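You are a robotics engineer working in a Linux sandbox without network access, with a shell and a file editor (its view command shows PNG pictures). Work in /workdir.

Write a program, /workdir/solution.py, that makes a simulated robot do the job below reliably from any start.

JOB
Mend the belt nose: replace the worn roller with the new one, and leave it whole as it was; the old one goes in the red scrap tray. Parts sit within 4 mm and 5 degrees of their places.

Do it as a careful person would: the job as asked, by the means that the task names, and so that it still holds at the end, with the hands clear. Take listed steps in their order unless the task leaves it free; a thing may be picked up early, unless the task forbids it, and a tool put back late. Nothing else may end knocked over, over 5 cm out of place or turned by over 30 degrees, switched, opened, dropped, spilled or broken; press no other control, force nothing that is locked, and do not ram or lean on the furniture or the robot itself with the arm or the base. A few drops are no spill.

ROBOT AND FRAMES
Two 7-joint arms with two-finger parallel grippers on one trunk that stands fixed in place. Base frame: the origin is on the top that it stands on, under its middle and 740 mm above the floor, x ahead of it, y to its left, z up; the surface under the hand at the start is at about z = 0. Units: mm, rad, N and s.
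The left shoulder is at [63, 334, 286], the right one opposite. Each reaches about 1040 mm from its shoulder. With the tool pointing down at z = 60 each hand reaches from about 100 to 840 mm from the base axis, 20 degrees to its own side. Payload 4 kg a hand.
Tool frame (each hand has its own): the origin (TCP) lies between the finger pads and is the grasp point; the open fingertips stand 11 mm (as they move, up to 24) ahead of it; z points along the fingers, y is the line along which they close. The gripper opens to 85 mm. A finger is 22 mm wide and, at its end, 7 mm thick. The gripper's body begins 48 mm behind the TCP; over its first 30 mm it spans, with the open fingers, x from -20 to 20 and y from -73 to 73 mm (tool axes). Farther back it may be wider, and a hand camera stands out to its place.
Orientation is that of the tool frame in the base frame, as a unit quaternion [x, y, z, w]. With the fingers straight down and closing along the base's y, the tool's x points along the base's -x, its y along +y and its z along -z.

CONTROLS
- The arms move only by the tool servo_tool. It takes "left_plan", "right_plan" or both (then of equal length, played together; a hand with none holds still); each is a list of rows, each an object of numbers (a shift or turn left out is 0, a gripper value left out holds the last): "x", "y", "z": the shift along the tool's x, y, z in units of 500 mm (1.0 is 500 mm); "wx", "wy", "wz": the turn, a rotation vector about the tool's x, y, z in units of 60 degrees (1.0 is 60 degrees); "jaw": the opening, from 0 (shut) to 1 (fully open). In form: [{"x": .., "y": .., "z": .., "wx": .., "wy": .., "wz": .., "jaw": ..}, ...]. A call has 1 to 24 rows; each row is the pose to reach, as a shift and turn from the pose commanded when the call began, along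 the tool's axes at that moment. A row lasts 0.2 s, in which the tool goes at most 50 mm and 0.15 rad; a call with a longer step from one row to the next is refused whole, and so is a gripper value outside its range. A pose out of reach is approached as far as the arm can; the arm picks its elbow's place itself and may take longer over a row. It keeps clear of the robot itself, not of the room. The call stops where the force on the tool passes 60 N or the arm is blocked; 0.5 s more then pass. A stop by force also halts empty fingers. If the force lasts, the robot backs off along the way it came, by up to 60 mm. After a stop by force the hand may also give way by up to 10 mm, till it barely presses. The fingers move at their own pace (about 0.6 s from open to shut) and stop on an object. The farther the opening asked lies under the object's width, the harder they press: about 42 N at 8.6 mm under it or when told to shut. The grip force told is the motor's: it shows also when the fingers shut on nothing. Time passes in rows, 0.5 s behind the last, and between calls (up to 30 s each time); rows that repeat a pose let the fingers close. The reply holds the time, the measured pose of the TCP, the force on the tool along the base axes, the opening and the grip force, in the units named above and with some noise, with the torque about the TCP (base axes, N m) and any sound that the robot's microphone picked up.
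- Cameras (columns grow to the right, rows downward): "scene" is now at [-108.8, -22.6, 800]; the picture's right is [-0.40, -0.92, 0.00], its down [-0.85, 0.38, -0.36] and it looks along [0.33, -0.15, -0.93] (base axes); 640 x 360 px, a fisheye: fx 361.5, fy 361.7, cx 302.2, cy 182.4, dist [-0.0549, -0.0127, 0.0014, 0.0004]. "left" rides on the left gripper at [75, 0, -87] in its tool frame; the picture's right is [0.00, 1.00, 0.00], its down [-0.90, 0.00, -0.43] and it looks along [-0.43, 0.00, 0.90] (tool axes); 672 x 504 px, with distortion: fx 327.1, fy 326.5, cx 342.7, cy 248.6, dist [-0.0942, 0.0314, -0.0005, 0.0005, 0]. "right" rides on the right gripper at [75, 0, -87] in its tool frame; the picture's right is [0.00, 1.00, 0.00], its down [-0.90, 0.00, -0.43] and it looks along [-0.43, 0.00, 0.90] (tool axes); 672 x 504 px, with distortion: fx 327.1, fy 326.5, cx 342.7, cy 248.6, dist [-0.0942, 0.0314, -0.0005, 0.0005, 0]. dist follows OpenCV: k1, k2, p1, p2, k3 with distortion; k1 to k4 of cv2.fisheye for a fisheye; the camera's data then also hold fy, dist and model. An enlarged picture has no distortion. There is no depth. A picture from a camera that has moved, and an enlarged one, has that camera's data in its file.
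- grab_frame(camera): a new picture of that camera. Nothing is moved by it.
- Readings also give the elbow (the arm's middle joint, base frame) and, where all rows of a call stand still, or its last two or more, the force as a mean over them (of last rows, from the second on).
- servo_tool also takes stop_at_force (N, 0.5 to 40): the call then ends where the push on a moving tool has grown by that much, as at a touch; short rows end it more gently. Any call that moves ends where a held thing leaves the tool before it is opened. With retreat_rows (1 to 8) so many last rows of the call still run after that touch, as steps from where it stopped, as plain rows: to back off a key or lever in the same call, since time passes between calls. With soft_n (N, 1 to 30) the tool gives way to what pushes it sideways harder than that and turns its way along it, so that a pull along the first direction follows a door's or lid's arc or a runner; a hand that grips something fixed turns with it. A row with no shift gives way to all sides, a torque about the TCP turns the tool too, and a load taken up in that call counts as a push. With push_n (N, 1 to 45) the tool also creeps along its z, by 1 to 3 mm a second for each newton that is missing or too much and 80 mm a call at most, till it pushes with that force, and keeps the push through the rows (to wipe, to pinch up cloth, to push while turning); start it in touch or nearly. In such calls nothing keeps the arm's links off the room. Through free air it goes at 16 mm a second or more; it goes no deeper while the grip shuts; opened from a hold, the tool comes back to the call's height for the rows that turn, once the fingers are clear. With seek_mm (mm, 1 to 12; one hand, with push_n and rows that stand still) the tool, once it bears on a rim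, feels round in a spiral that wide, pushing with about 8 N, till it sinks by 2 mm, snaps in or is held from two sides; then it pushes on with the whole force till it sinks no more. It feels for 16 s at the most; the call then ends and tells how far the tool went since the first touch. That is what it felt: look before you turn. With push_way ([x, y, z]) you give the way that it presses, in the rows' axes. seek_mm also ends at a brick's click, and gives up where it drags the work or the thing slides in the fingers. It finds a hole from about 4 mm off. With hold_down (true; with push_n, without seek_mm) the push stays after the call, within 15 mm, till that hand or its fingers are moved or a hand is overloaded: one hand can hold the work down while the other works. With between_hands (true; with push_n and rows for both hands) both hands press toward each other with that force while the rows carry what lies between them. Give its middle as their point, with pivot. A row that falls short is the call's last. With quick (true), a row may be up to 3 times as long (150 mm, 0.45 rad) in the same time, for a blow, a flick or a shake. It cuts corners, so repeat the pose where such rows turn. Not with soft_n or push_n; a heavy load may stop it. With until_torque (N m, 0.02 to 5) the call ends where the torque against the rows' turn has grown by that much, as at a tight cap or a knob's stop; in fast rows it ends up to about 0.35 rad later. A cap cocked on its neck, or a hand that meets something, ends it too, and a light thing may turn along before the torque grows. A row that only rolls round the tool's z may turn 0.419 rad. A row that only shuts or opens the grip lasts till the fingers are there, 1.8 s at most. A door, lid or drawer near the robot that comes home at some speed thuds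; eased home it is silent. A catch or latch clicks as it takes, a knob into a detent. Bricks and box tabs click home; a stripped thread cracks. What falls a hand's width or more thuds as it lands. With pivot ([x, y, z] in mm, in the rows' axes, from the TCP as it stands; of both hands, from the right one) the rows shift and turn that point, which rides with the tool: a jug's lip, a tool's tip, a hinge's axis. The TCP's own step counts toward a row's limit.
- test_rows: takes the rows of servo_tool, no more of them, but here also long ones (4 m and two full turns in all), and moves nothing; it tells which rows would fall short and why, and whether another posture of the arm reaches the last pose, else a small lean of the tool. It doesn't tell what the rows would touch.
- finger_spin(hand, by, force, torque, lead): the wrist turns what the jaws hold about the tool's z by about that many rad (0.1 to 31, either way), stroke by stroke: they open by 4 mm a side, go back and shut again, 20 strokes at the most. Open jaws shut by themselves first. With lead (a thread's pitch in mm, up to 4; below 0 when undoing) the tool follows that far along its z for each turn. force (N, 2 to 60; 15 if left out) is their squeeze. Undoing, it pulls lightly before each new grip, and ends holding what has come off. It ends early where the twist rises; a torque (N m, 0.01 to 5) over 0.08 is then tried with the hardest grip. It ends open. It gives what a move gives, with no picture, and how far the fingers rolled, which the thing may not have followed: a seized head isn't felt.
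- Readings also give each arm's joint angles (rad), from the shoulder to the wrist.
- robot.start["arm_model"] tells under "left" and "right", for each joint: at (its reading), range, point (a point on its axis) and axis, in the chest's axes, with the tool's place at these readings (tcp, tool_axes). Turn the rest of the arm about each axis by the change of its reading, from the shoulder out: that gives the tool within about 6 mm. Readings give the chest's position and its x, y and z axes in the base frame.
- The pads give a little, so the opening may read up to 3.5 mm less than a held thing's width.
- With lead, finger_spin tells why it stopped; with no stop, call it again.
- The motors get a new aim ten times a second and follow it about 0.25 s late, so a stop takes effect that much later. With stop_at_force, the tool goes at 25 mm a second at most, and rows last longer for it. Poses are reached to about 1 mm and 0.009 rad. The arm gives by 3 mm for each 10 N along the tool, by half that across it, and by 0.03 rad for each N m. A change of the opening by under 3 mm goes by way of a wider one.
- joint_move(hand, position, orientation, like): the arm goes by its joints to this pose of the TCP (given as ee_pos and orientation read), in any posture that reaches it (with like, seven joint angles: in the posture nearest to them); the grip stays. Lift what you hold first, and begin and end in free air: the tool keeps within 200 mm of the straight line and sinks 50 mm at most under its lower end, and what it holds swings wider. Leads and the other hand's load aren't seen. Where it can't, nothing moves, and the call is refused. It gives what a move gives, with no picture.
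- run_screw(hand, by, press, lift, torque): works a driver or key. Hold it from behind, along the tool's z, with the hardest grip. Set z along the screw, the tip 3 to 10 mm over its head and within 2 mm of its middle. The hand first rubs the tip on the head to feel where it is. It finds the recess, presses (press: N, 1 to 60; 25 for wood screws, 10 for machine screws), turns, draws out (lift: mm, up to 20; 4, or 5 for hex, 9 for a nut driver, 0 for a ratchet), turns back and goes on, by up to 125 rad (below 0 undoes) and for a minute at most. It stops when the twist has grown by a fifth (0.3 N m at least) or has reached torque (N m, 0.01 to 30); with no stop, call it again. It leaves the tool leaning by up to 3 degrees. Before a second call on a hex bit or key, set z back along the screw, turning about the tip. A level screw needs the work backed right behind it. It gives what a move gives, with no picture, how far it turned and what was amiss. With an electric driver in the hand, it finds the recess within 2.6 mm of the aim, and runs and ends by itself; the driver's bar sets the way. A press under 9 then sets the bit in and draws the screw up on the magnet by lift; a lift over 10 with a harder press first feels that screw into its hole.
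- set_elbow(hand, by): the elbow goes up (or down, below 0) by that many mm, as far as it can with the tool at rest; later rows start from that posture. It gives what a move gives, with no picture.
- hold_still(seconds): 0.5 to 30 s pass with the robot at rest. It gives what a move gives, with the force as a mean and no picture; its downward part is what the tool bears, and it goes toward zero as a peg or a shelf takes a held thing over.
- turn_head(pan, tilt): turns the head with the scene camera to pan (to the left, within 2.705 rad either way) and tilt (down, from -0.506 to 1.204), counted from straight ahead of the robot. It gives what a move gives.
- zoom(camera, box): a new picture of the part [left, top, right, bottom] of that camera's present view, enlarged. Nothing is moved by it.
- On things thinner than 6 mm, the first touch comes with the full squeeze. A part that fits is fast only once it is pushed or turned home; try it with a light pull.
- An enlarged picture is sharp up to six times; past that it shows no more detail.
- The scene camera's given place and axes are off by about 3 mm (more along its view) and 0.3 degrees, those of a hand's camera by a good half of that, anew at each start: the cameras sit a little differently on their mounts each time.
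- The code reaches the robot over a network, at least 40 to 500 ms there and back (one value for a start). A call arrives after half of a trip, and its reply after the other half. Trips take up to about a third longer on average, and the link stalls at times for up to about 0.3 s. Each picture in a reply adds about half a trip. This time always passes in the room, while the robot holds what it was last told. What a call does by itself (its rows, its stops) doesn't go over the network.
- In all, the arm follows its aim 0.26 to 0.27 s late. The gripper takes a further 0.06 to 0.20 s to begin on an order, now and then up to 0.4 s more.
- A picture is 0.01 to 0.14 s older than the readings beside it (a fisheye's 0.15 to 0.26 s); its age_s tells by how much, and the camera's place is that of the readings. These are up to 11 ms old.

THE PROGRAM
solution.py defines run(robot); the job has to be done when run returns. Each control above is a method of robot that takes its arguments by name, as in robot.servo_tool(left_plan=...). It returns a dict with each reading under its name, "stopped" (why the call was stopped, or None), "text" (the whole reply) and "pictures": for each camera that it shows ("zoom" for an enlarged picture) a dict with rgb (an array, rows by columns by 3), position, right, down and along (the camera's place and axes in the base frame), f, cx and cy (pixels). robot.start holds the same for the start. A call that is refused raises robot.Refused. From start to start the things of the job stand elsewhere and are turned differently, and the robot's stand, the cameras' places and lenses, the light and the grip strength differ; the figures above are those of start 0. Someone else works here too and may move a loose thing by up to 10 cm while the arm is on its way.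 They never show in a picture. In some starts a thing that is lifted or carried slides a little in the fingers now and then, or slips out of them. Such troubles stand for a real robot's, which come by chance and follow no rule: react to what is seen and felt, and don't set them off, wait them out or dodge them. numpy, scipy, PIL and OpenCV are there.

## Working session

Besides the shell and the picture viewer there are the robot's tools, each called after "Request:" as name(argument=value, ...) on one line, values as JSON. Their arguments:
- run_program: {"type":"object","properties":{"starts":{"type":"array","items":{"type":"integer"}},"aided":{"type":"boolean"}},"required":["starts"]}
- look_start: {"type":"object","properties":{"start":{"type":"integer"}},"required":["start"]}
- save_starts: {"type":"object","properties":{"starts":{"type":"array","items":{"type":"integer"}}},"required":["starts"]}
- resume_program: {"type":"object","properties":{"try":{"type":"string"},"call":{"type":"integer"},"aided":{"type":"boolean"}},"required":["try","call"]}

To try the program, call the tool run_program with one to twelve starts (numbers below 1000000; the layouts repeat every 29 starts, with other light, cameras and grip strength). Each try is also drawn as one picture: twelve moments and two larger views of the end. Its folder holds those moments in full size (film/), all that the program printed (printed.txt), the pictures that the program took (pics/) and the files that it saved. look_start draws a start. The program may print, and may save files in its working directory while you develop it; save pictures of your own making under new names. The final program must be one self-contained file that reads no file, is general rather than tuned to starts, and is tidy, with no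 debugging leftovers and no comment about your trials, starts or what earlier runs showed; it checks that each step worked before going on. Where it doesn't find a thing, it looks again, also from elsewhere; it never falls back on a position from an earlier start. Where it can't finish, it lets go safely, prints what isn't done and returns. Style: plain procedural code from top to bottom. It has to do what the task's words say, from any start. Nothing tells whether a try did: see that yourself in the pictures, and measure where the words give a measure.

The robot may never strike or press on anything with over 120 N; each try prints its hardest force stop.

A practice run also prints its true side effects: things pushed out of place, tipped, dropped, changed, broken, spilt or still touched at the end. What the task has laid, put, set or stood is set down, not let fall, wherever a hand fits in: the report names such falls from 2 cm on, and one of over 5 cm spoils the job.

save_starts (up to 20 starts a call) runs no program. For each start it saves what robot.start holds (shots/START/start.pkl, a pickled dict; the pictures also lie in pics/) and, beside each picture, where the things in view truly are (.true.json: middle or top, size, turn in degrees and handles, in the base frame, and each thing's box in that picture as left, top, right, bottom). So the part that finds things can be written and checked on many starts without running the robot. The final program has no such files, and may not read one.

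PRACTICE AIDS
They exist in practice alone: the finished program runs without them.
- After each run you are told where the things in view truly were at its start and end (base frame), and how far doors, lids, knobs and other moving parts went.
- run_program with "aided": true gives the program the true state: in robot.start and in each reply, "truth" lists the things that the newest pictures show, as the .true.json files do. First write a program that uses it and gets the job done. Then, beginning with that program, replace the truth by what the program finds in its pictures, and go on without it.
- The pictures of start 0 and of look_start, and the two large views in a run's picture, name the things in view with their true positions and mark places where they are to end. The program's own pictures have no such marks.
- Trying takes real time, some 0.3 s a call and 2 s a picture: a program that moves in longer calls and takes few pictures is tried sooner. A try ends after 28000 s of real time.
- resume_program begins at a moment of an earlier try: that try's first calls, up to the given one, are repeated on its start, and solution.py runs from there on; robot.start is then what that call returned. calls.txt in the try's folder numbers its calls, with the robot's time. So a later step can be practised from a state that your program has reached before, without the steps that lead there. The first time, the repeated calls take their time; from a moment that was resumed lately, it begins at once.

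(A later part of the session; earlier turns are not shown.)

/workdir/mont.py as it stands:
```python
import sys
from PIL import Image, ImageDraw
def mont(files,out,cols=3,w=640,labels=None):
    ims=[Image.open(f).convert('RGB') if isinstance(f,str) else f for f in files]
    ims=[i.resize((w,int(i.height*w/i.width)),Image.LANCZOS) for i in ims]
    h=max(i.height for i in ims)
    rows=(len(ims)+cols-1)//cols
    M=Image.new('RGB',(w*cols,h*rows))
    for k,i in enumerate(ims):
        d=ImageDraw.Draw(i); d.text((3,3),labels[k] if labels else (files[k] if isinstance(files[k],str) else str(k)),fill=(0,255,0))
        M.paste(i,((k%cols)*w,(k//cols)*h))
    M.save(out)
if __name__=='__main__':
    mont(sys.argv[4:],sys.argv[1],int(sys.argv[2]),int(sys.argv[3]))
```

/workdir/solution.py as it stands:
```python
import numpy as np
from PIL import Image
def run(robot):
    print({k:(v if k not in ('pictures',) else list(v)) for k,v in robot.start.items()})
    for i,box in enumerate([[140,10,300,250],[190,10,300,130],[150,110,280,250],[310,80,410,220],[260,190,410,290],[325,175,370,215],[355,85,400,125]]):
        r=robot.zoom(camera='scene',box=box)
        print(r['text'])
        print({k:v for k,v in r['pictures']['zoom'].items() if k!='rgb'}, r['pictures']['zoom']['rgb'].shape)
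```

View /tmp/m.png

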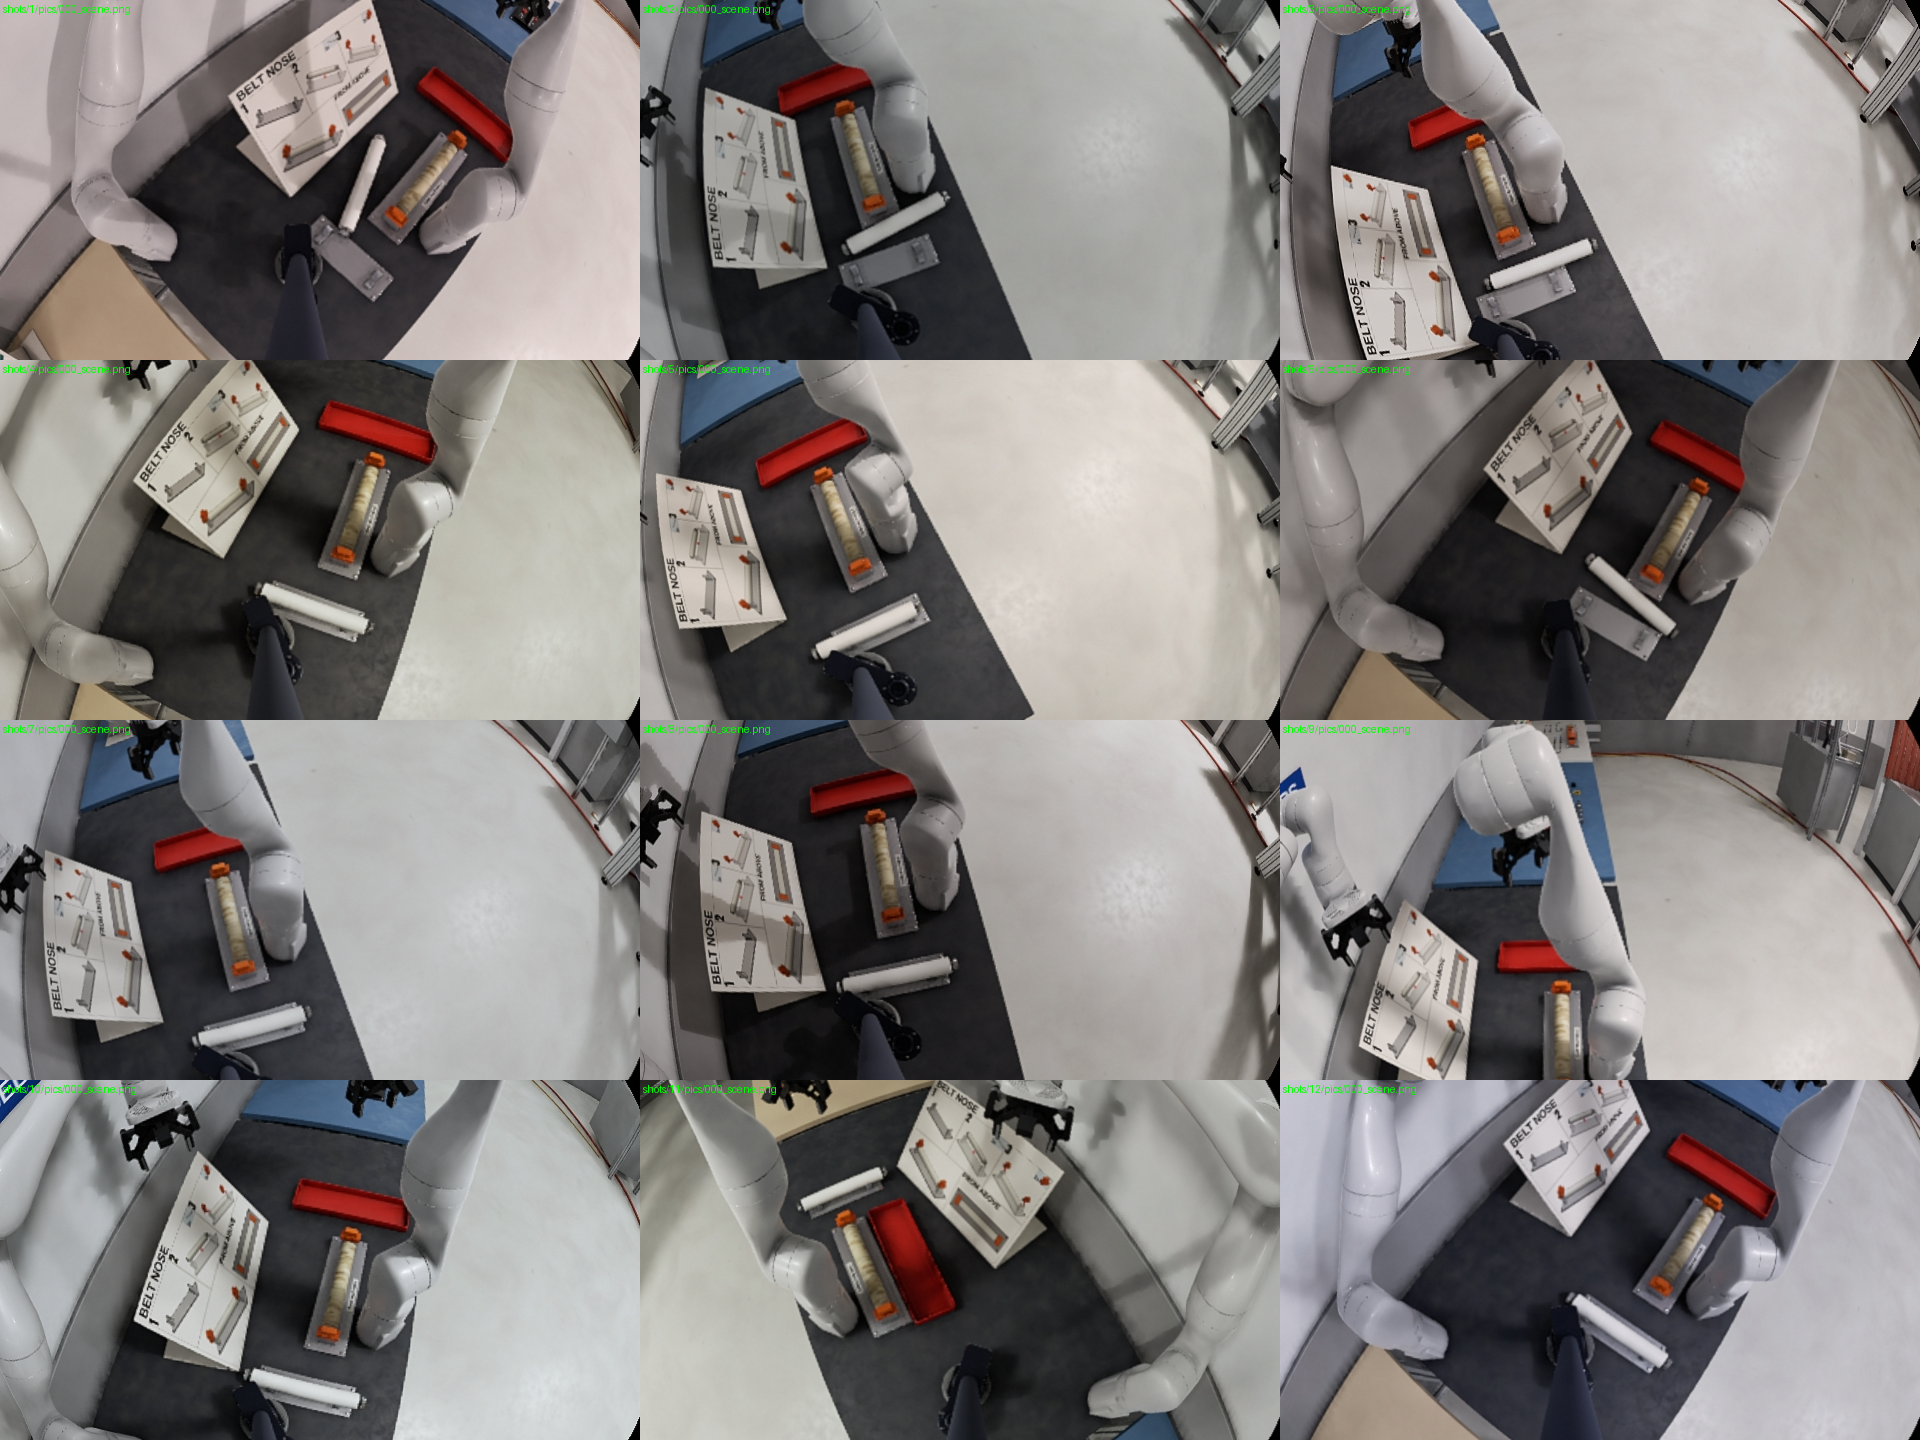

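```bash
cd /workdir; mkdir -p dev; cat > dev/lib0.py <<'EOF'
import numpy as np, cv2
from scipy.spatial.transform import Rotation as Rot
np.set_printoptions(precision=1,suppress=True,linewidth=160)
S={}
UP=np.array([0,0,1.])
def unit(v):
    v=np.asarray(v,float); return v/np.linalg.norm(v)
def note(r):
    S['last']=r; return r
def begin(robot):
    S['robot']=robot; note(robot.start)
    for h in ('left','right'): sync(h)
def meas(h):
    r=S['last']; return np.array(r[h+'_ee_pos'],float), Rot.from_quat(r[h+'_orientation']).as_matrix()
def sync(h): S[h]=meas(h)
def frame(xdeg,lean=(0,0)):
    "tool down, tool x toward xdeg; lean: horizontal direction*angle(deg) in which the wrist is displaced"
    a=np.radians(xdeg); x=np.array([np.cos(a),np.sin(a),0]); z=-UP; R=np.column_stack([x,np.cross(z,x),z])
    l=np.radians([lean[0],lean[1],0]); return Rot.from_rotvec(np.cross(UP,l)).as_matrix()@R
def rows_to(h,poses,step=40,turn=0.13):
    p0,R0=S[h]; out=[]; p,R=p0,R0
    for q,Q in poses:
        q=np.array(q,float); w=Rot.from_matrix(R.T@Q).as_rotvec()
        n=max(1,int(np.ceil(max(np.linalg.norm(q-p)/step,np.linalg.norm(w)/turn))))
        for i in range(1,n+1): out.append((p+(q-p)*i/n,R@Rot.from_rotvec(w*i/n).as_matrix()))
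        p,R=q,Q
    return out
def rel(h,poses,jaw=None):
    p0,R0=S[h]; rows=[]
    for p,R in poses:
        d=R0.T@(p-p0)/500; w=Rot.from_matrix(R0.T@R).as_rotvec()/(np.pi/3)
        r=dict(x=d[0],y=d[1],z=d[2],wx=w[0],wy=w[1],wz=w[2]); r={k:float(v) for k,v in r.items()}
        if jaw is not None: r['jaw']=float(jaw)
        rows.append(r)
    return rows
def go(h,*poses,jaw=None,step=40,turn=0.13,hold=0,**kw):
    path=rows_to(h,poses,step,turn); path+=[path[-1]]*hold
    for i in range(0,len(path),24):
        part=path[i:i+24]
        r=note(S['robot'].servo_tool(**{h+'_plan':rel(h,part,jaw)},**kw))
        S[h]=part[-1]
        p,R=meas(h)
        err=np.linalg.norm(p-part[-1][0])
        if r['stopped'] or err>4 or kw:
            print('   stop:',r['stopped'],'err',round(err,1)); sync(h)
            if r['stopped']: break
    rep(h); return r
def rep(h):
    r=S['last']; print(f"t={r['time']} {h}",r[h+'_ee_pos'],'F',r[h+'_force'],'T',r[h+'_wrist_torque'],'w',r[h+'_gripper_width'],r[h+'_grip_force'],'q',np.round(r[h+'_joint angles'],2).tolist(), 'snd' , [l for l in r['text'].split('\n') if 'sound' in l.lower() or 'heard' in l.lower()])
def grip(h,mm):
    r=note(S['robot'].servo_tool(**{h+'_plan':[{'jaw':mm/85}]})); rep(h); return r
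def project(pic,P):
    P=np.atleast_2d(P)-pic['position']; c=np.column_stack([P@pic['right'],P@pic['down'],P@pic['along']])
    K=np.array([[pic['f'],0,pic['cx']],[0,pic.get('fy',pic['f']),pic['cy']],[0,0,1.]])
    d=np.array(pic.get('dist',[0,0,0,0,0]),float)
    if pic.get('model')=='fisheye': return cv2.fisheye.projectPoints(c[None].astype(float),np.zeros(3),np.zeros(3),K,d)[0][0]
    return cv2.projectPoints(c.astype(float),np.zeros(3),np.zeros(3),K,d)[0][:,0]
def zoom_at(cam,pic,P,half):
    u,v=project(pic,P)[0]; H,W=pic['rgb'].shape[:2]
    return S['robot'].zoom(camera=cam,box=[int(max(0,u-half)),int(max(0,v-half)),int(min(W,u+half)),int(min(H,v+half))])['pictures']['zoom']
def snap(cam): return S['robot'].grab_frame(camera=cam)['pictures'][cam]
EOF
cat > dev/e1.py <<'EOF'
def run(robot):
    begin(robot)
    h='left'
    p,R=S[h]
    r=go(h,(p+[0,0,60],R)); print(r['text'], list(r['pictures']), list(r))
    go(h,([150,-150,380],frame(135)))
    c=np.array([94,-214,71.])
    go(h,(c+[0,0,90],frame(135)))
    pic=snap(h); zoom_at(h,pic,c,70)
    go(h,(c+[-50,50,40],frame(135,(-12,12))))
    pic=snap(h); zoom_at(h,pic,c,70)
    go(h,(c+[0,0,90],frame(90)))
    go(h,(c+[20,20,45],frame(45,(8,8))))
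    pic=snap(h); zoom_at(h,pic,c,70)
    go(h,(c+[0,0,90],frame(45)))
    go(h,([50,-178,160],frame(45)))
    pic=snap(h); zoom_at(h,pic,[50+66,-178+99,18],70)
    pic=snap('scene')
EOF
cat dev/lib0.py dev/e1.py > solution.py
```

```text
(no output)
```

Request:
run_program(starts=[4], aided=true)

```text
start 4: the program ran to its end; ended at 16 s after 17 calls; force stops 0; side effects: none; picture: runs/003_start4/film.png
truly, at the start (base frame, mm): new roller middle [18.0, -110.0, 30.0], turned 45.0 degrees; keeper clip middle [94.0, -214.0, 71.0], turned -45.0 degrees; keeper clip middle [281.0, -401.0, 71.0], turned -45.0 degrees; worn roller middle [187.0, -308.0, 40.0], turned -45.0 degrees; red scrap tray top [393.0, -491.0, 4.0], turned -45.0 degrees; leaflet middle [428.0, -66.0, 133.0], turned -50.0 degrees; scrap tray middle [393.0, -491.0, 15.0], turned -45.0 degrees
truly, at the end (base frame, mm): new roller middle [18.0, -110.0, 30.0], turned 45.0 degrees; keeper clip middle [94.0, -214.0, 71.0], turned -45.0 degrees; keeper clip middle [281.0, -401.0, 71.0], turned -45.0 degrees; worn roller middle [187.0, -308.0, 40.0], turned -45.0 degrees; red scrap tray top [393.0, -491.0, 4.0], turned -45.0 degrees; scrap tray middle [393.0, -491.0, 15.0], turned -45.0 degrees; leaflet middle [429.0, -66.0, 133.0], turned -50.0 degrees
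t=1.6 left [458.9, -7.9, 432.0] F [-0.8, -0.5, 0.0] T [-0.01, 0.01, 0.0] w 84.9 0.1 q [0.64, 0.57, -0.15, 0.68, 0.08, 1.9, 2.4] snd []
time: 1.6
left_ee_pos: [458.9, -7.9, 432.0]
left_orientation: [0.0, 1.0, -0.001, 0.0]
left_force: [-0.8, -0.5, 0.0]
left_wrist_torque: [-0.01, 0.01, 0.0]
left_gripper_width: 84.9
left_grip_force: 0.1
left_joint angles: [0.644, 0.569, -0.147, 0.681, 0.082, 1.895, 2.4]
left_elbow: [241.3, 202.0, 640.0]
right_ee_pos: [384.9, -495.1, 351.6]
right_orientation: [0.0, 1.0, 0.0, 0.0]
right_force: [-0.7, 0.6, -0.8]
right_wrist_torque: [-0.04, -0.01, -0.01]
right_gripper_width: 85.2
right_grip_force: 0.1
right_joint angles: [0.063, 0.131, 0.625, 1.597, -0.077, 1.44, -2.573]
right_elbow: [117.9, -334.3, 703.1]
left joints allow a turn about the tool's z of: [0.698, -5.76]
chest position: [0.1, -0.1, 285.8]
chest axes: [[1.0, 0.0, 0.0], [0.0, 1.0, 0.0], [0.0, 0.0, 1.0]]
head pan, tilt: [-0.428, 1.201] [] ['stopped', 'text', 'time', 'left_ee_pos', 'left_orientation', 'left_force', 'left_wrist_torque', 'left_gripper_width', 'left_grip_force', 'left_joint angles', 'left_elbow', 'right_ee_pos', 'right_orientation', 'right_force', 'right_wrist_torque', 'right_gripper_width', 'right_grip_force', 'right_joint angles', 'right_elbow', "left joints allow a turn about the tool's z of", 'chest position', 'chest axes', 'head pan, tilt', 'truth', 'pictures']
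t=4.2 left [150.4, -149.4, 380.8] F [0.5, 0.7, -0.7] T [-0.01, -0.02, 0.0] w 84.9 0.1 q [1.17, 0.46, -0.39, 1.06, 0.18, 1.65, 2.41] snd []
   stop: None err 15.1
t=6.1 left [96.0, -208.3, 174.8] F [-0.3, -0.3, -1.2] T [0.0, -0.03, 0.02] w 84.9 0.1 q [1.3, 0.69, -0.37, 1.35, 0.25, 1.15, 2.24] snd []
t=7.9 left [45.1, -165.1, 111.4] F [-0.1, -0.1, -0.3] T [-0.02, 0.0, 0.0] w 84.9 0.0 q [1.72, 0.57, -0.05, 1.83, 0.47, 0.62, 1.8] snd []
t=10.3 left [93.7, -214.2, 159.4] F [-1.0, -0.6, 0.5] T [0.0, 0.0, -0.01] w 84.9 0.0 q [1.24, 0.73, -0.49, 1.36, 0.36, 1.12, 2.9] snd []
t=12.8 left [115.0, -194.8, 118.3] F [-1.2, -0.1, -1.5] T [-0.01, -0.09, -0.01] w 84.9 0.1 q [0.74, 1.48, -1.85, 1.64, 1.5, 1.64, 3.06] snd []
   stop: None err 11.5
t=14.5 left [97.8, -208.5, 151.7] F [-0.7, 0.0, -0.2] T [-0.01, 0.0, 0.01] w 84.9 0.0 q [0.99, 1.55, -2.09, 1.42, 1.65, 2.05, 3.06] snd []
t=15.8 left [48.5, -178.8, 160.7] F [-0.1, -0.8, 0.4] T [0.03, -0.02, -0.03] w 84.9 0.0 q [1.02, 1.42, -1.91, 1.48, 1.44, 1.93, 2.96] snd []
```

```bash
cd /workdir; ls runs/003_start4/pics | grep png; python3 mont.py /tmp/m.png 3 640 $(ls runs/003_start4/pics/*.png | grep -v 000_)
```

```text
000_left.png
000_right.png
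000_scene.png
005_left.png
006_zoom.png
008_left.png
009_zoom.png
013_left.png
014_zoom.png
017_left.png
018_zoom.png
019_scene.png
```

View /tmp/m.png

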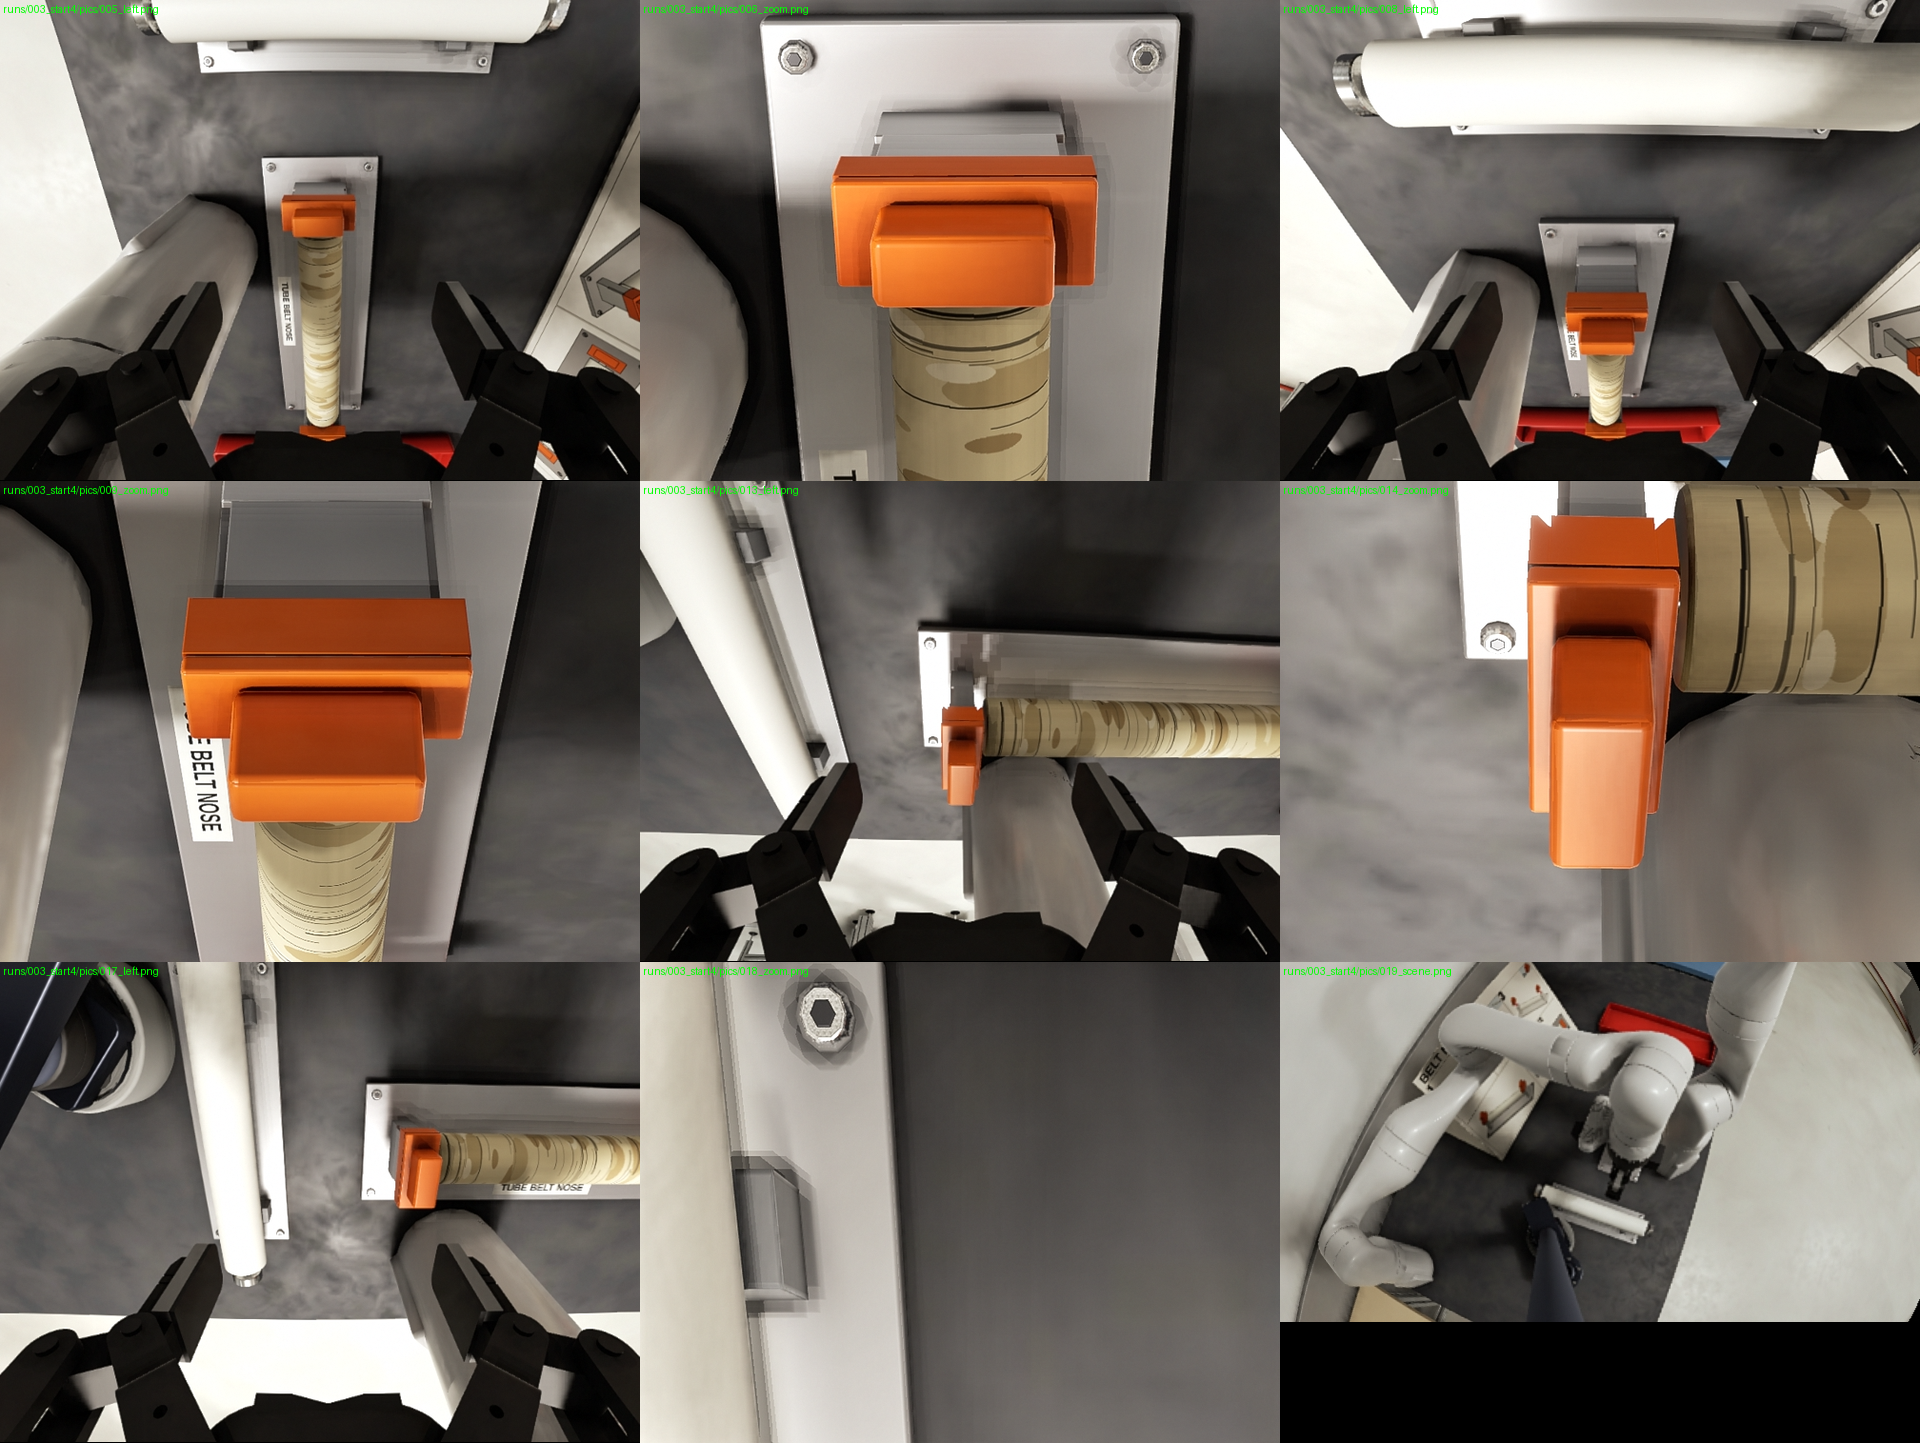

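```bash
cd /workdir; cat > dev/kin.py <<'EOF'
import pickle,sys
sys.path.insert(0,'/workdir/dev')
from lib0 import *
st=pickle.load(open('/workdir/shots/4/start.pkl','rb'))
def fk(m,q):
    R=np.eye(3); t=np.array([0,0,285.8]); pts=[]; axs=[]
    for a,p,d in zip(m['axis'],m['point'],np.array(q)-m['at']):
        a=unit(a); p=np.array(p); pts.append(R@p+t); axs.append(R@a)
        Q=Rot.from_rotvec(a*d).as_matrix(); t=t+R@(p-Q@p); R=R@Q
    return R@m['tcp']+t, R@np.array(m['tool_axes']).T, np.array(pts), np.array(axs)
def ik(m,p,R,q):
    q=np.array(q,float)
    for i in range(200):
        P,Q,pts,axs=fk(m,q)
        e=np.r_[(p-P)/300,Rot.from_matrix(R@Q.T).as_rotvec()]
        if np.linalg.norm(e)<1e-4: break
        J=np.vstack([np.cross(axs,P-pts).T/300,axs.T])
        J[:,2]=0
        dq=J.T@np.linalg.solve(J@J.T+1e-4*np.eye(6),e); q+=dq*min(1,0.2/np.abs(dq).max())
    return q,pts
if __name__=='__main__':
    np.set_printoptions(precision=2)
    m=st['arm_model']['right']
    for name,p,R in [('far',[281,-401,98],frame(45)),('far8',[281+3,-401+3,98],frame(45,(6,6))),('near',[94,-214,98],frame(45,(17,17))),('roll',[187,-308,50],frame(-45,(17,17))),('roll',[187,-308,50],frame(135,(17,17))),
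      ('roll up',[187,-308,120],frame(-45,(17,17))),('roll ax',[187,-308,50],frame(-45,(20,-20))),('tray',[393,-491,35],frame(45)),('new',[18,-110,40],frame(45,(4,4))),('new',[33,-209,28],frame(49,(17,20))),('new',[9,-188,28],frame(43,(20,19))),]:
        az=np.arctan2(p[1]+330-309*R[1,2],p[0]-60-309*R[0,2])
        q,pts=ik(m,np.array(p),R,[az,0.3,0,2.2,0,0.5,np.arctan2(R[1,0],R[0,0])-az])
        print(name,q,'elbow',pts[3],'wrist',pts[5])
EOF
python3 dev/kin.py
cat > dev/e2.py <<'EOF'
def jm(h,p,R,like):
    r=note(S['robot'].joint_move(hand=h,position=[float(x) for x in p],orientation=Rot.from_matrix(R).as_quat().tolist(),like=like)); sync(h); print(r['text'].split('\n')[0], r['stopped']); rep(h)
def run(robot):
    begin(robot)
    h='right'
    jm(h,[330,-420,300],frame(45),[-0.3,0.2,0,2.0,0,0.9,1.1])
    c=np.array([281,-401,0.])
    R=frame(45)
    go(h,(c+[10,-10,160],R),jaw=0.45,hold=2)
    pic=snap(h); zoom_at(h,pic,c+[0,0,75],70)
    go(h,(c+[0,0,130],R),(c+[0,0,99],R),step=15,hold=2)
    pic=snap(h)
    grip(h,0)
    pic=snap(h); zoom_at(h,pic,c+[0,0,75],90)
    for dz in (1,2,3,4,5,6,8,10,12,15,20):
        go(h,(c+[0,0,99+dz],R),hold=2)
    go(h,(c+[0,0,160],R),hold=2)
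    pic=snap(h); zoom_at(h,pic,c+[0,0,55],60)
    d=np.array([340,-340,0.])
    go(h,(d+[0,0,160],R),(d+[0,0,55],R),hold=2)
    go(h,(d+[0,0,35],R),step=3,stop_at_force=4)
    grip(h,38)
    go(h,(d+[0,0,130],R),hold=2)
    pic=snap(h)
    go(h,(c+[20,20,110],frame(45,(10,10))),hold=2,jaw=1)
    pic=snap(h); zoom_at(h,pic,c+[0,0,50],60)
    go(h,(c+[10,-10,110],frame(-45,(5,-5))),hold=2,jaw=1)
    pic=snap(h); zoom_at(h,pic,c+[0,0,50],60)
    go(h,(c+[50,-50,80],frame(-45,(15,-15))),hold=2,jaw=1)
    pic=snap(h); zoom_at(h,pic,c+[0,0,50],60)
EOF
cat dev/lib0.py dev/e2.py > solution.py
sed -i 's/if r\[.stopped.\] or err>4 or kw:/if r["stopped"] or kw:/' dev/lib0.py; cat dev/lib0.py dev/e2.py > solution.py
```

```text
far [-0.32  0.25  0.    2.47 -0.    0.43  1.1 ] elbow [ 155.86 -367.06  693.93] wrist [ 281.02 -401.3   407.5 ]
far8 [-0.14  0.3   0.    2.4   0.23  0.55  0.73] elbow [ 181.77 -353.03  688.01] wrist [ 316.4  -366.    404.13]
near [ 1.02  0.35  0.    2.49 -0.15  0.72 -0.11] elbow [ 140.18 -208.52  680.69] wrist [ 183.41 -125.02  380.63]
roll [ 0.47  0.54  0.    2.52  0.27  0.5  -1.52] elbow [ 256.44 -236.31  646.02] wrist [ 276.28 -219.03  332.67]
roll [0.47 0.54 0.   2.52 0.27 0.5  1.62] elbow [ 256.53 -236.24  645.95] wrist [ 276.41 -218.94  332.6 ]
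roll up [ 0.47  0.28  0.    2.45  0.17  0.82 -1.4 ] elbow [ 165.97 -282.23  690.3 ] wrist [ 276.26 -219.05  402.68]
roll ax [-0.35  0.58  0.    2.52 -0.41  0.53 -0.03] elbow [ 276.72 -413.86  636.69] wrist [ 290.51 -411.95  322.54]
tray [-0.45  0.61  0.    2.11 -0.    0.42  1.24] elbow [ 273.89 -440.36  631.04] wrist [ 392.99 -491.29  344.51]
new [ 1.65  0.48  0.    2.51 -0.34  0.23 -0.53] elbow [  50.03 -135.27  658.77] wrist [ 39.85 -88.51 347.98]
new [ 1.3   0.66  0.    2.56 -0.51  0.39  0.07] elbow [134.46 -84.04 619.09] wrist [ 121.9  -104.9   305.58]
new [ 1.35  0.67  0.    2.52 -0.64  0.44  0.05] elbow [122.55 -77.16 616.38] wrist [113.14 -89.5  302.31]
```

Request:
run_program(starts=[4], aided=true)

```text
start 4: the program ran to its end; ended at 50 s after 37 calls; force stops 0; side effects: none; picture: runs/004_start4/film.png
truly, at the start (base frame, mm): new roller middle [18.0, -110.0, 30.0], turned 45.0 degrees; keeper clip middle [94.0, -214.0, 71.0], turned -45.0 degrees; keeper clip middle [281.0, -401.0, 71.0], turned -45.0 degrees; worn roller middle [187.0, -308.0, 40.0], turned -45.0 degrees; red scrap tray top [393.0, -491.0, 4.0], turned -45.0 degrees; leaflet middle [428.0, -66.0, 133.0], turned -50.0 degrees; scrap tray middle [393.0, -491.0, 15.0], turned -45.0 degrees
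truly, at the end (base frame, mm): new roller middle [18.0, -110.0, 30.0], turned 45.0 degrees; keeper clip middle [94.0, -214.0, 71.0], turned -45.0 degrees; keeper clip middle [339.0, -341.0, 17.0], turned -45.0 degrees; worn roller middle [187.0, -308.0, 40.0], turned -45.0 degrees; red scrap tray top [393.0, -491.0, 4.0], turned -45.0 degrees; scrap tray middle [393.0, -491.0, 15.0], turned -45.0 degrees; leaflet middle [428.0, -66.0, 133.0], turned -50.0 degrees
[-0.27, 0.23, 0.04, 2.47, -0.02, 0.44, 1.12] snd []
t=24.5 right [281.1, -400.5, 101.9] F [1.0, 2.0, -0.4] T [0.07, -0.02, 0.02] w 14.0 20.6 q [-0.28, 0.23, 0.04, 2.47, -0.03, 0.44, 1.13] snd []
t=25.7 right [281.4, -400.7, 102.6] F [1.4, 2.4, -0.9] T [0.07, -0.07, -0.03] w 14.0 20.7 q [-0.28, 0.23, 0.04, 2.46, -0.03, 0.45, 1.14] snd []
t=27.0 right [281.5, -400.9, 103.7] F [0.2, 1.3, -0.8] T [0.01, -0.02, 0.0] w 14.0 20.8 q [-0.28, 0.22, 0.04, 2.46, -0.02, 0.46, 1.13] snd []
t=28.3 right [281.6, -400.9, 105.8] F [0.1, -0.2, -0.6] T [-0.03, 0.03, -0.03] w 14.0 20.7 q [-0.27, 0.22, 0.04, 2.46, -0.02, 0.46, 1.12] snd []
t=29.6 right [281.2, -401.7, 108.6] F [-0.2, 0.4, -1.1] T [0.0, 0.03, 0.01] w 14.0 20.7 q [-0.28, 0.21, 0.05, 2.45, -0.02, 0.48, 1.13] snd []
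t=30.8 right [281.6, -400.8, 110.7] F [0.2, 0.0, -0.4] T [0.02, -0.03, -0.01] w 14.0 20.6 q [-0.27, 0.2, 0.04, 2.45, -0.02, 0.49, 1.12] snd []
t=32.1 right [281.5, -400.7, 113.3] F [0.7, -1.2, 0.1] T [-0.01, 0.0, 0.01] w 14.0 20.9 q [-0.27, 0.19, 0.05, 2.45, -0.02, 0.5, 1.12] snd []
t=33.3 right [282.1, -400.8, 118.5] F [0.2, -0.2, 0.0] T [-0.02, -0.04, 0.01] w 14.0 20.8 q [-0.27, 0.18, 0.05, 2.44, -0.01, 0.52, 1.12] snd []
t=34.8 right [282.0, -401.9, 159.8] F [0.0, -0.7, 0.1] T [-0.01, -0.02, -0.02] w 14.0 20.8 q [-0.27, 0.06, 0.05, 2.36, -0.0, 0.72, 1.11] snd []
t=37.5 right [339.0, -341.2, 54.5] F [0.3, -0.2, -0.2] T [-0.03, 0.01, 0.03] w 14.0 21.2 q [-0.07, 0.46, -0.03, 2.38, 0.05, 0.3, 0.78] snd []
   stop: stopped in row 6 (right hand): the force on the tool changed by as much as was asked; the commanded pose now lies on the row's line, as far along as the tool got err 9.2
t=39.2 right [340.1, -340.4, 44.2] F [0.4, 0.0, -0.1] T [-0.04, 0.02, 0.01] w 14.0 20.8 q [-0.06, 0.49, -0.03, 2.39, 0.06, 0.26, 0.77] snd []
t=40.5 right [340.1, -340.4, 44.2] F [0.2, -0.3, -0.2] T [0.01, 0.0, 0.02] w 37.9 0.1 q [-0.06, 0.49, -0.03, 2.39, 0.06, 0.26, 0.77] snd []
t=42.1 right [338.7, -338.5, 132.6] F [-0.3, -0.1, 0.3] T [0.0, 0.0, 0.0] w 37.9 0.1 q [-0.1, 0.23, -0.07, 2.28, 0.02, 0.63, 0.8] snd []
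t=43.8 right [299.8, -380.3, 110.3] F [0.8, -0.3, -0.1] T [0.02, 0.03, 0.04] w 84.9 0.2 q [0.02, 0.33, 0.02, 2.3, 0.25, 0.7, 0.58] snd []
t=47.9 right [290.9, -410.8, 110.0] F [-0.1, 0.0, -0.9] T [0.0, 0.04, -0.03] w 84.9 0.0 q [-0.14, 0.29, 0.32, 2.33, -0.22, 0.65, -0.15] snd []
t=49.7 right [329.1, -449.0, 78.6] F [0.0, -0.1, 0.4] T [-0.01, 0.02, 0.02] w 84.9 0.1 q [-0.31, 0.6, 0.29, 2.0, -0.29, 0.95, 0.02] snd []
```

```bash
cd /workdir; head -12 runs/004_start4/printed.txt; python3 mont.py /tmp/m.png 4 480 $(ls runs/004_start4/pics/*.png | grep -v 000_)
```

```text
time: 11.4 None
t=11.4 right [329.8, -419.9, 300.6] F [-0.7, 0.6, -0.8] T [-0.04, -0.01, -0.01] w 85.2 0.1 q [-0.27, -0.04, 0.05, 1.92, 0.0, 1.26, 1.1] snd []
t=13.3 right [290.8, -411.1, 158.1] F [0.7, -0.5, 0.4] T [-0.02, 0.05, -0.01] w 37.7 0.0 q [-0.28, 0.09, 0.06, 2.34, -0.01, 0.72, 1.14] snd []
t=16.0 right [281.5, -399.8, 97.8] F [0.9, 0.6, 0.6] T [-0.01, 0.0, -0.01] w 37.7 0.1 q [-0.27, 0.25, 0.04, 2.47, -0.02, 0.43, 1.12] snd []
t=17.4 right [281.7, -399.9, 97.9] F [0.7, -0.4, 0.2] T [-0.03, -0.02, 0.02] w 14.0 20.8 q [-0.27, 0.25, 0.04, 2.47, -0.02, 0.43, 1.12] snd []
t=19.9 right [281.7, -399.9, 97.9] F [2.1, -1.2, -3.2] T [0.03, -0.03, -0.02] w 14.0 20.9 q [-0.27, 0.25, 0.04, 2.47, -0.02, 0.43, 1.12] snd []
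t=21.9 right [281.3, -400.4, 100.2] F [0.1, 0.1, 0.1] T [0.0, -0.04, -0.01] w 14.0 20.8 q [-0.27, 0.24, 0.04, 2.47, -0.02, 0.44, 1.12] snd ['heard: pop']
t=23.2 right [281.2, -400.1, 101.2] F [0.1, -0.7, 0.2] T [-0.01, -0.01, 0.02] w 14.0 20.9 q [-0.27, 0.23, 0.04, 2.47, -0.02, 0.44, 1.12] snd []
t=24.5 right [281.1, -400.5, 101.9] F [1.0, 2.0, -0.4] T [0.07, -0.02, 0.02] w 14.0 20.6 q [-0.28, 0.23, 0.04, 2.47, -0.03, 0.44, 1.13] snd []
t=25.7 right [281.4, -400.7, 102.6] F [1.4, 2.4, -0.9] T [0.07, -0.07, -0.03] w 14.0 20.7 q [-0.28, 0.23, 0.04, 2.46, -0.03, 0.45, 1.14] snd []
t=27.0 right [281.5, -400.9, 103.7] F [0.2, 1.3, -0.8] T [0.01, -0.02, 0.0] w 14.0 20.8 q [-0.28, 0.22, 0.04, 2.46, -0.02, 0.46, 1.13] snd []
t=28.3 right [281.6, -400.9, 105.8] F [0.1, -0.2, -0.6] T [-0.03, 0.03, -0.03] w 14.0 20.7 q [-0.27, 0.22, 0.04, 2.46, -0.02, 0.46, 1.12] snd []
```

View /tmp/m.png

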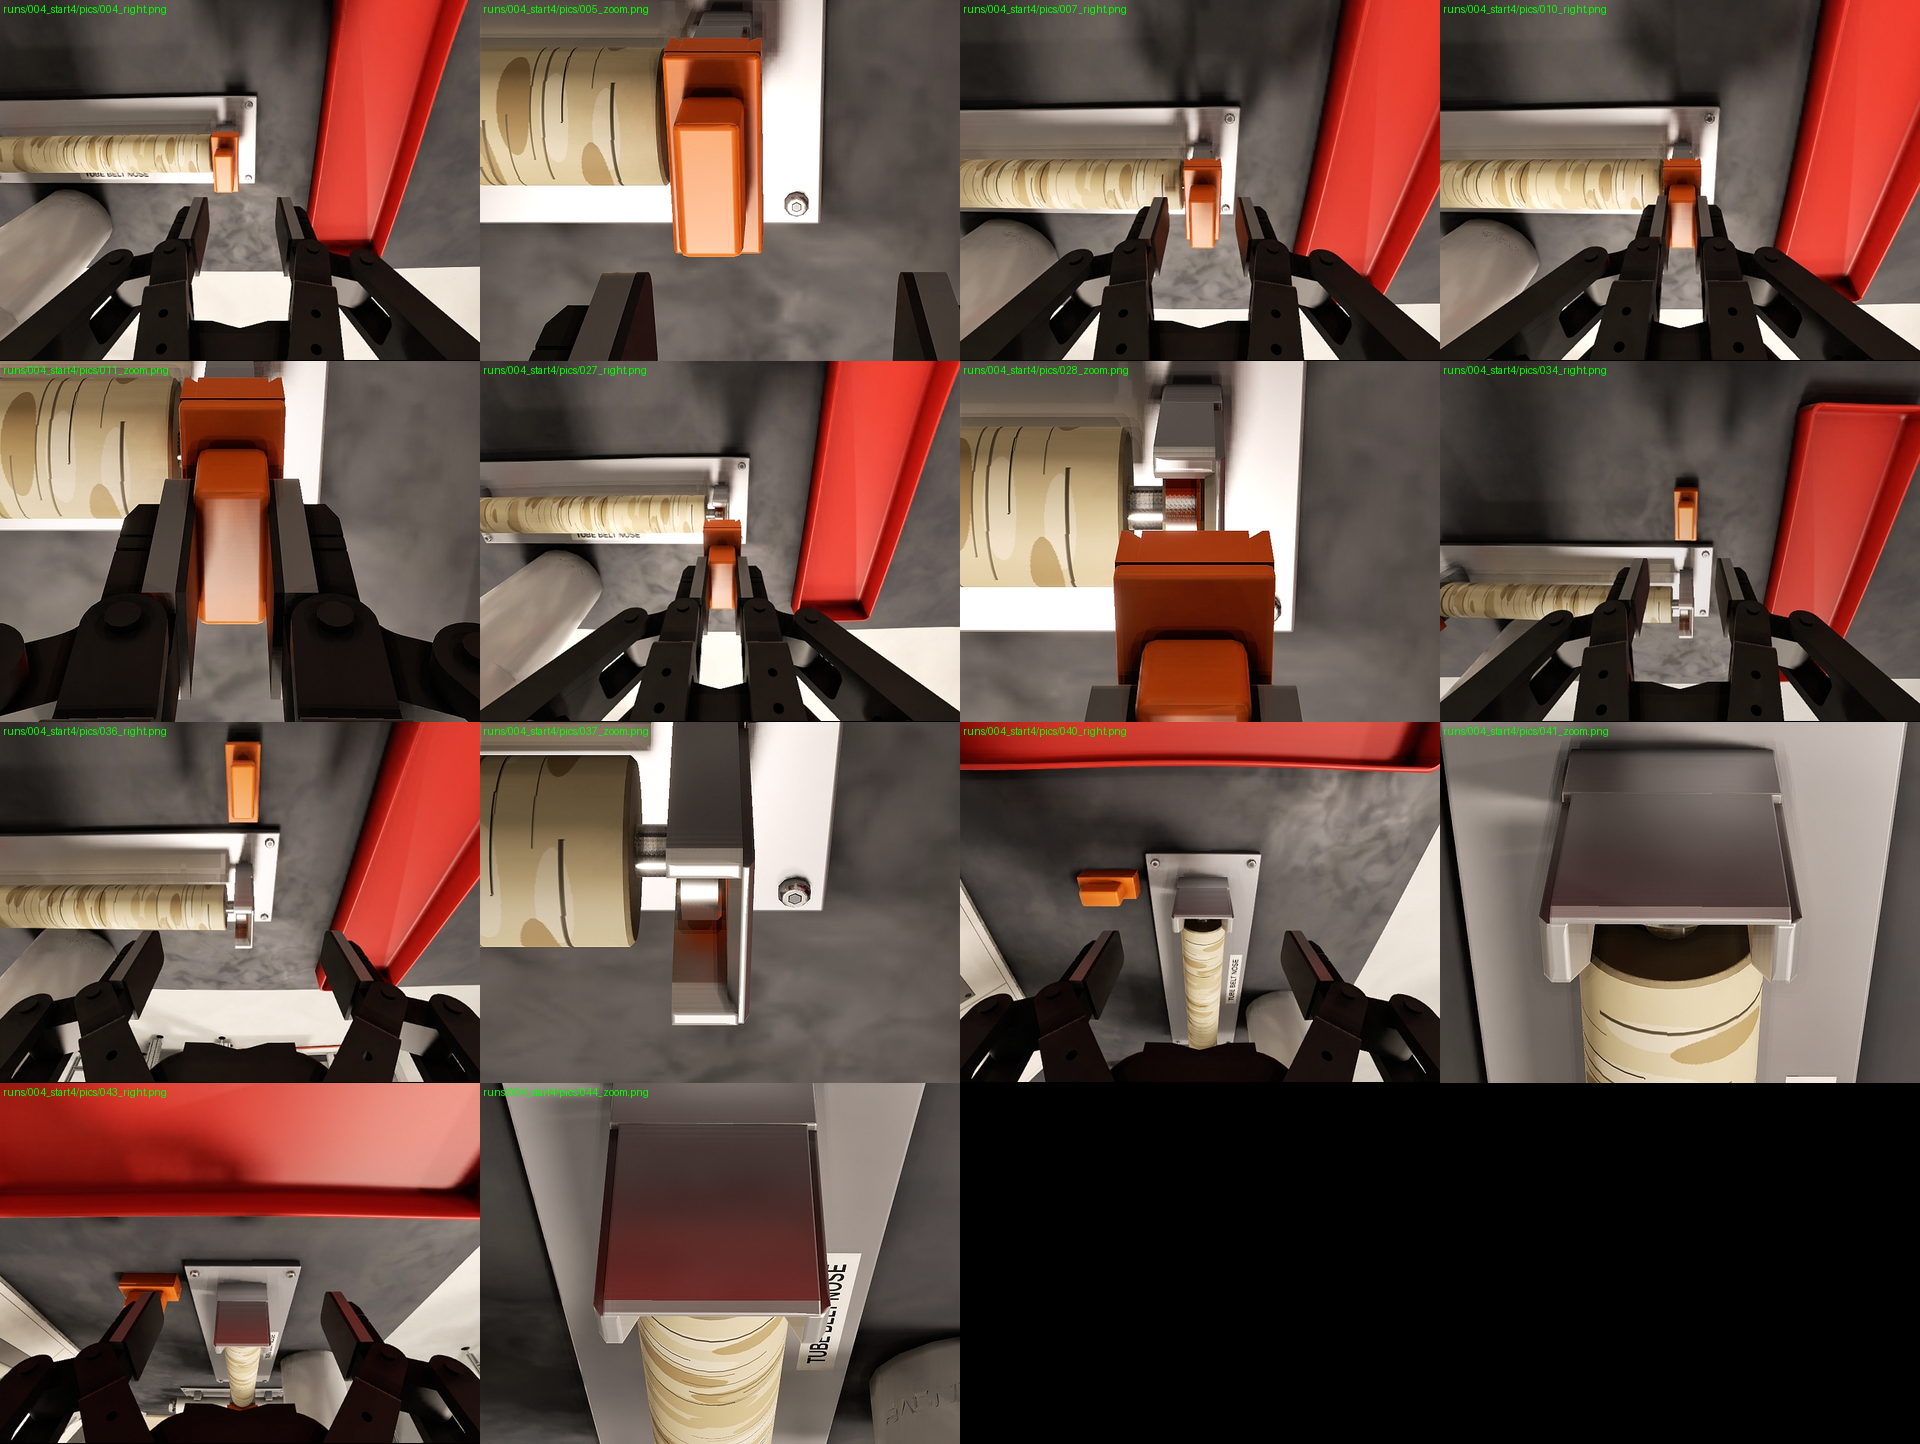

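```bash
cd /workdir; cat > dev/e3.py <<'EOF'
def jm(h,p,R,like):
    r=note(S['robot'].joint_move(hand=h,position=[float(x) for x in p],orientation=Rot.from_matrix(R).as_quat().tolist(),like=like)); sync(h); print(r['text'].split('\n')[0], r['stopped']); rep(h)
def run(robot):
    begin(robot)
    h='right'
    jm(h,[330,-420,300],frame(45),[-0.3,0.2,0,2.0,0,0.9,1.1])
    # far clip
    c=np.array([281,-401,0.]); R=frame(45,(6,6))
    go(h,(c+[3,3,160],R),(c+[3,3,130],R),jaw=0.45,hold=1)
    go(h,(c+[2,2,99],R),step=15,hold=2)
    grip(h,0)
    go(h,(c+[2,2,125],R),step=5)
    d=np.array([340,-340,0.])
    go(h,(d+[0,0,125],R),(d+[0,0,55],R),hold=2)
    go(h,(d+[0,0,35],R),step=3,stop_at_force=4)
    grip(h,38)
    go(h,(d+[0,0,160],R),hold=2)
    # near clip
    c=np.array([94,-214,0.]); R=frame(45,(19,19)); z=R[:,2]
    t=c+[0,0,82]-z*17
    go(h,([220,-220,170],frame(45,(10,10))),(t-z*50,R),hold=2)
    pic=snap(h)
    pic=snap('scene'); zoom_at('scene',pic,t-z*70,60)
    go(h,(t,R),step=15,hold=2)
    grip(h,0)
    pic=snap(h)
    go(h,(t+[0,0,25],R),step=5,hold=2)
    d=np.array([190,-200,0.])
    go(h,(t+d-c+[0,0,25],R),(t+d-c+[0,0,-44],R),hold=2)
    go(h,(t+d-c+[0,0,-64],R),step=3,stop_at_force=4)
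    grip(h,38)
    go(h,(t+d-c+[0,0,50],R),hold=2)
    # worn roller
    c=np.array([187,-308,40.]); R=frame(-45,(22,-5)); z=R[:,2]
    go(h,(c+[30,0,110],R),hold=2,jaw=0.7)
    pic=snap(h)
    go(h,(c-z*60,R),(c-z*6,R),step=15,hold=2)
    grip(h,0)
    r=note(robot.hold_still(seconds=1)); rep(h)
    pic=snap(h)
    for dz in (2,4,6,10): go(h,(c-z*6+[0,0,dz],R),hold=2)
    go(h,(c-z*6+[0,0,70],R),step=10,hold=2)
    r=note(robot.hold_still(seconds=1)); rep(h)
    pic=snap(h)
    R2=frame(45,(8,8))
    # keep the roller level: turn the hand about z and about the roller
    ax=np.array([.7071,-.7071,0])
    y=R[:,1]; roll=np.arcsin(y[2]); print('roll',roll)
    R2=Rot.from_rotvec([0,0,np.pi/2]).as_matrix()@Rot.from_rotvec(-ax*roll).as_matrix()@R; print(R2)
    d=np.array([393,-491,22.])
    go(h,([260,-360,120],R),(d+[0,0,90],R2),(d-R2[:,2]*6+[0,0,15],R2),hold=2)
    go(h,(d-R2[:,2]*6+[0,0,-8],R2),step=3,stop_at_force=5)
    grip(h,55)
    go(h,(d+[0,0,150],R2),hold=2)
    pic=snap(h)
    c=np.array([281,-401,0.])
    go(h,(c+[-25,25,120],frame(-45,(8,-8))),hold=2,jaw=1)
    pic=snap(h); zoom_at(h,pic,c+[0,0,50],60)
    go(h,(c+[-20,-20,110],frame(45,(8,8))),hold=2,jaw=1)
    pic=snap(h); zoom_at(h,pic,c+[0,0,50],60)
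    go(h,([220,-220,200],frame(45,(10,10))),([60,-70,150],frame(45,(8,8))),hold=2)
    pic=snap(h); zoom_at(h,pic,[18+92,-110+92,30],60)
    pic=snap('left')
EOF
cat dev/lib0.py dev/e3.py > solution.py
```

```text
(no output)
```

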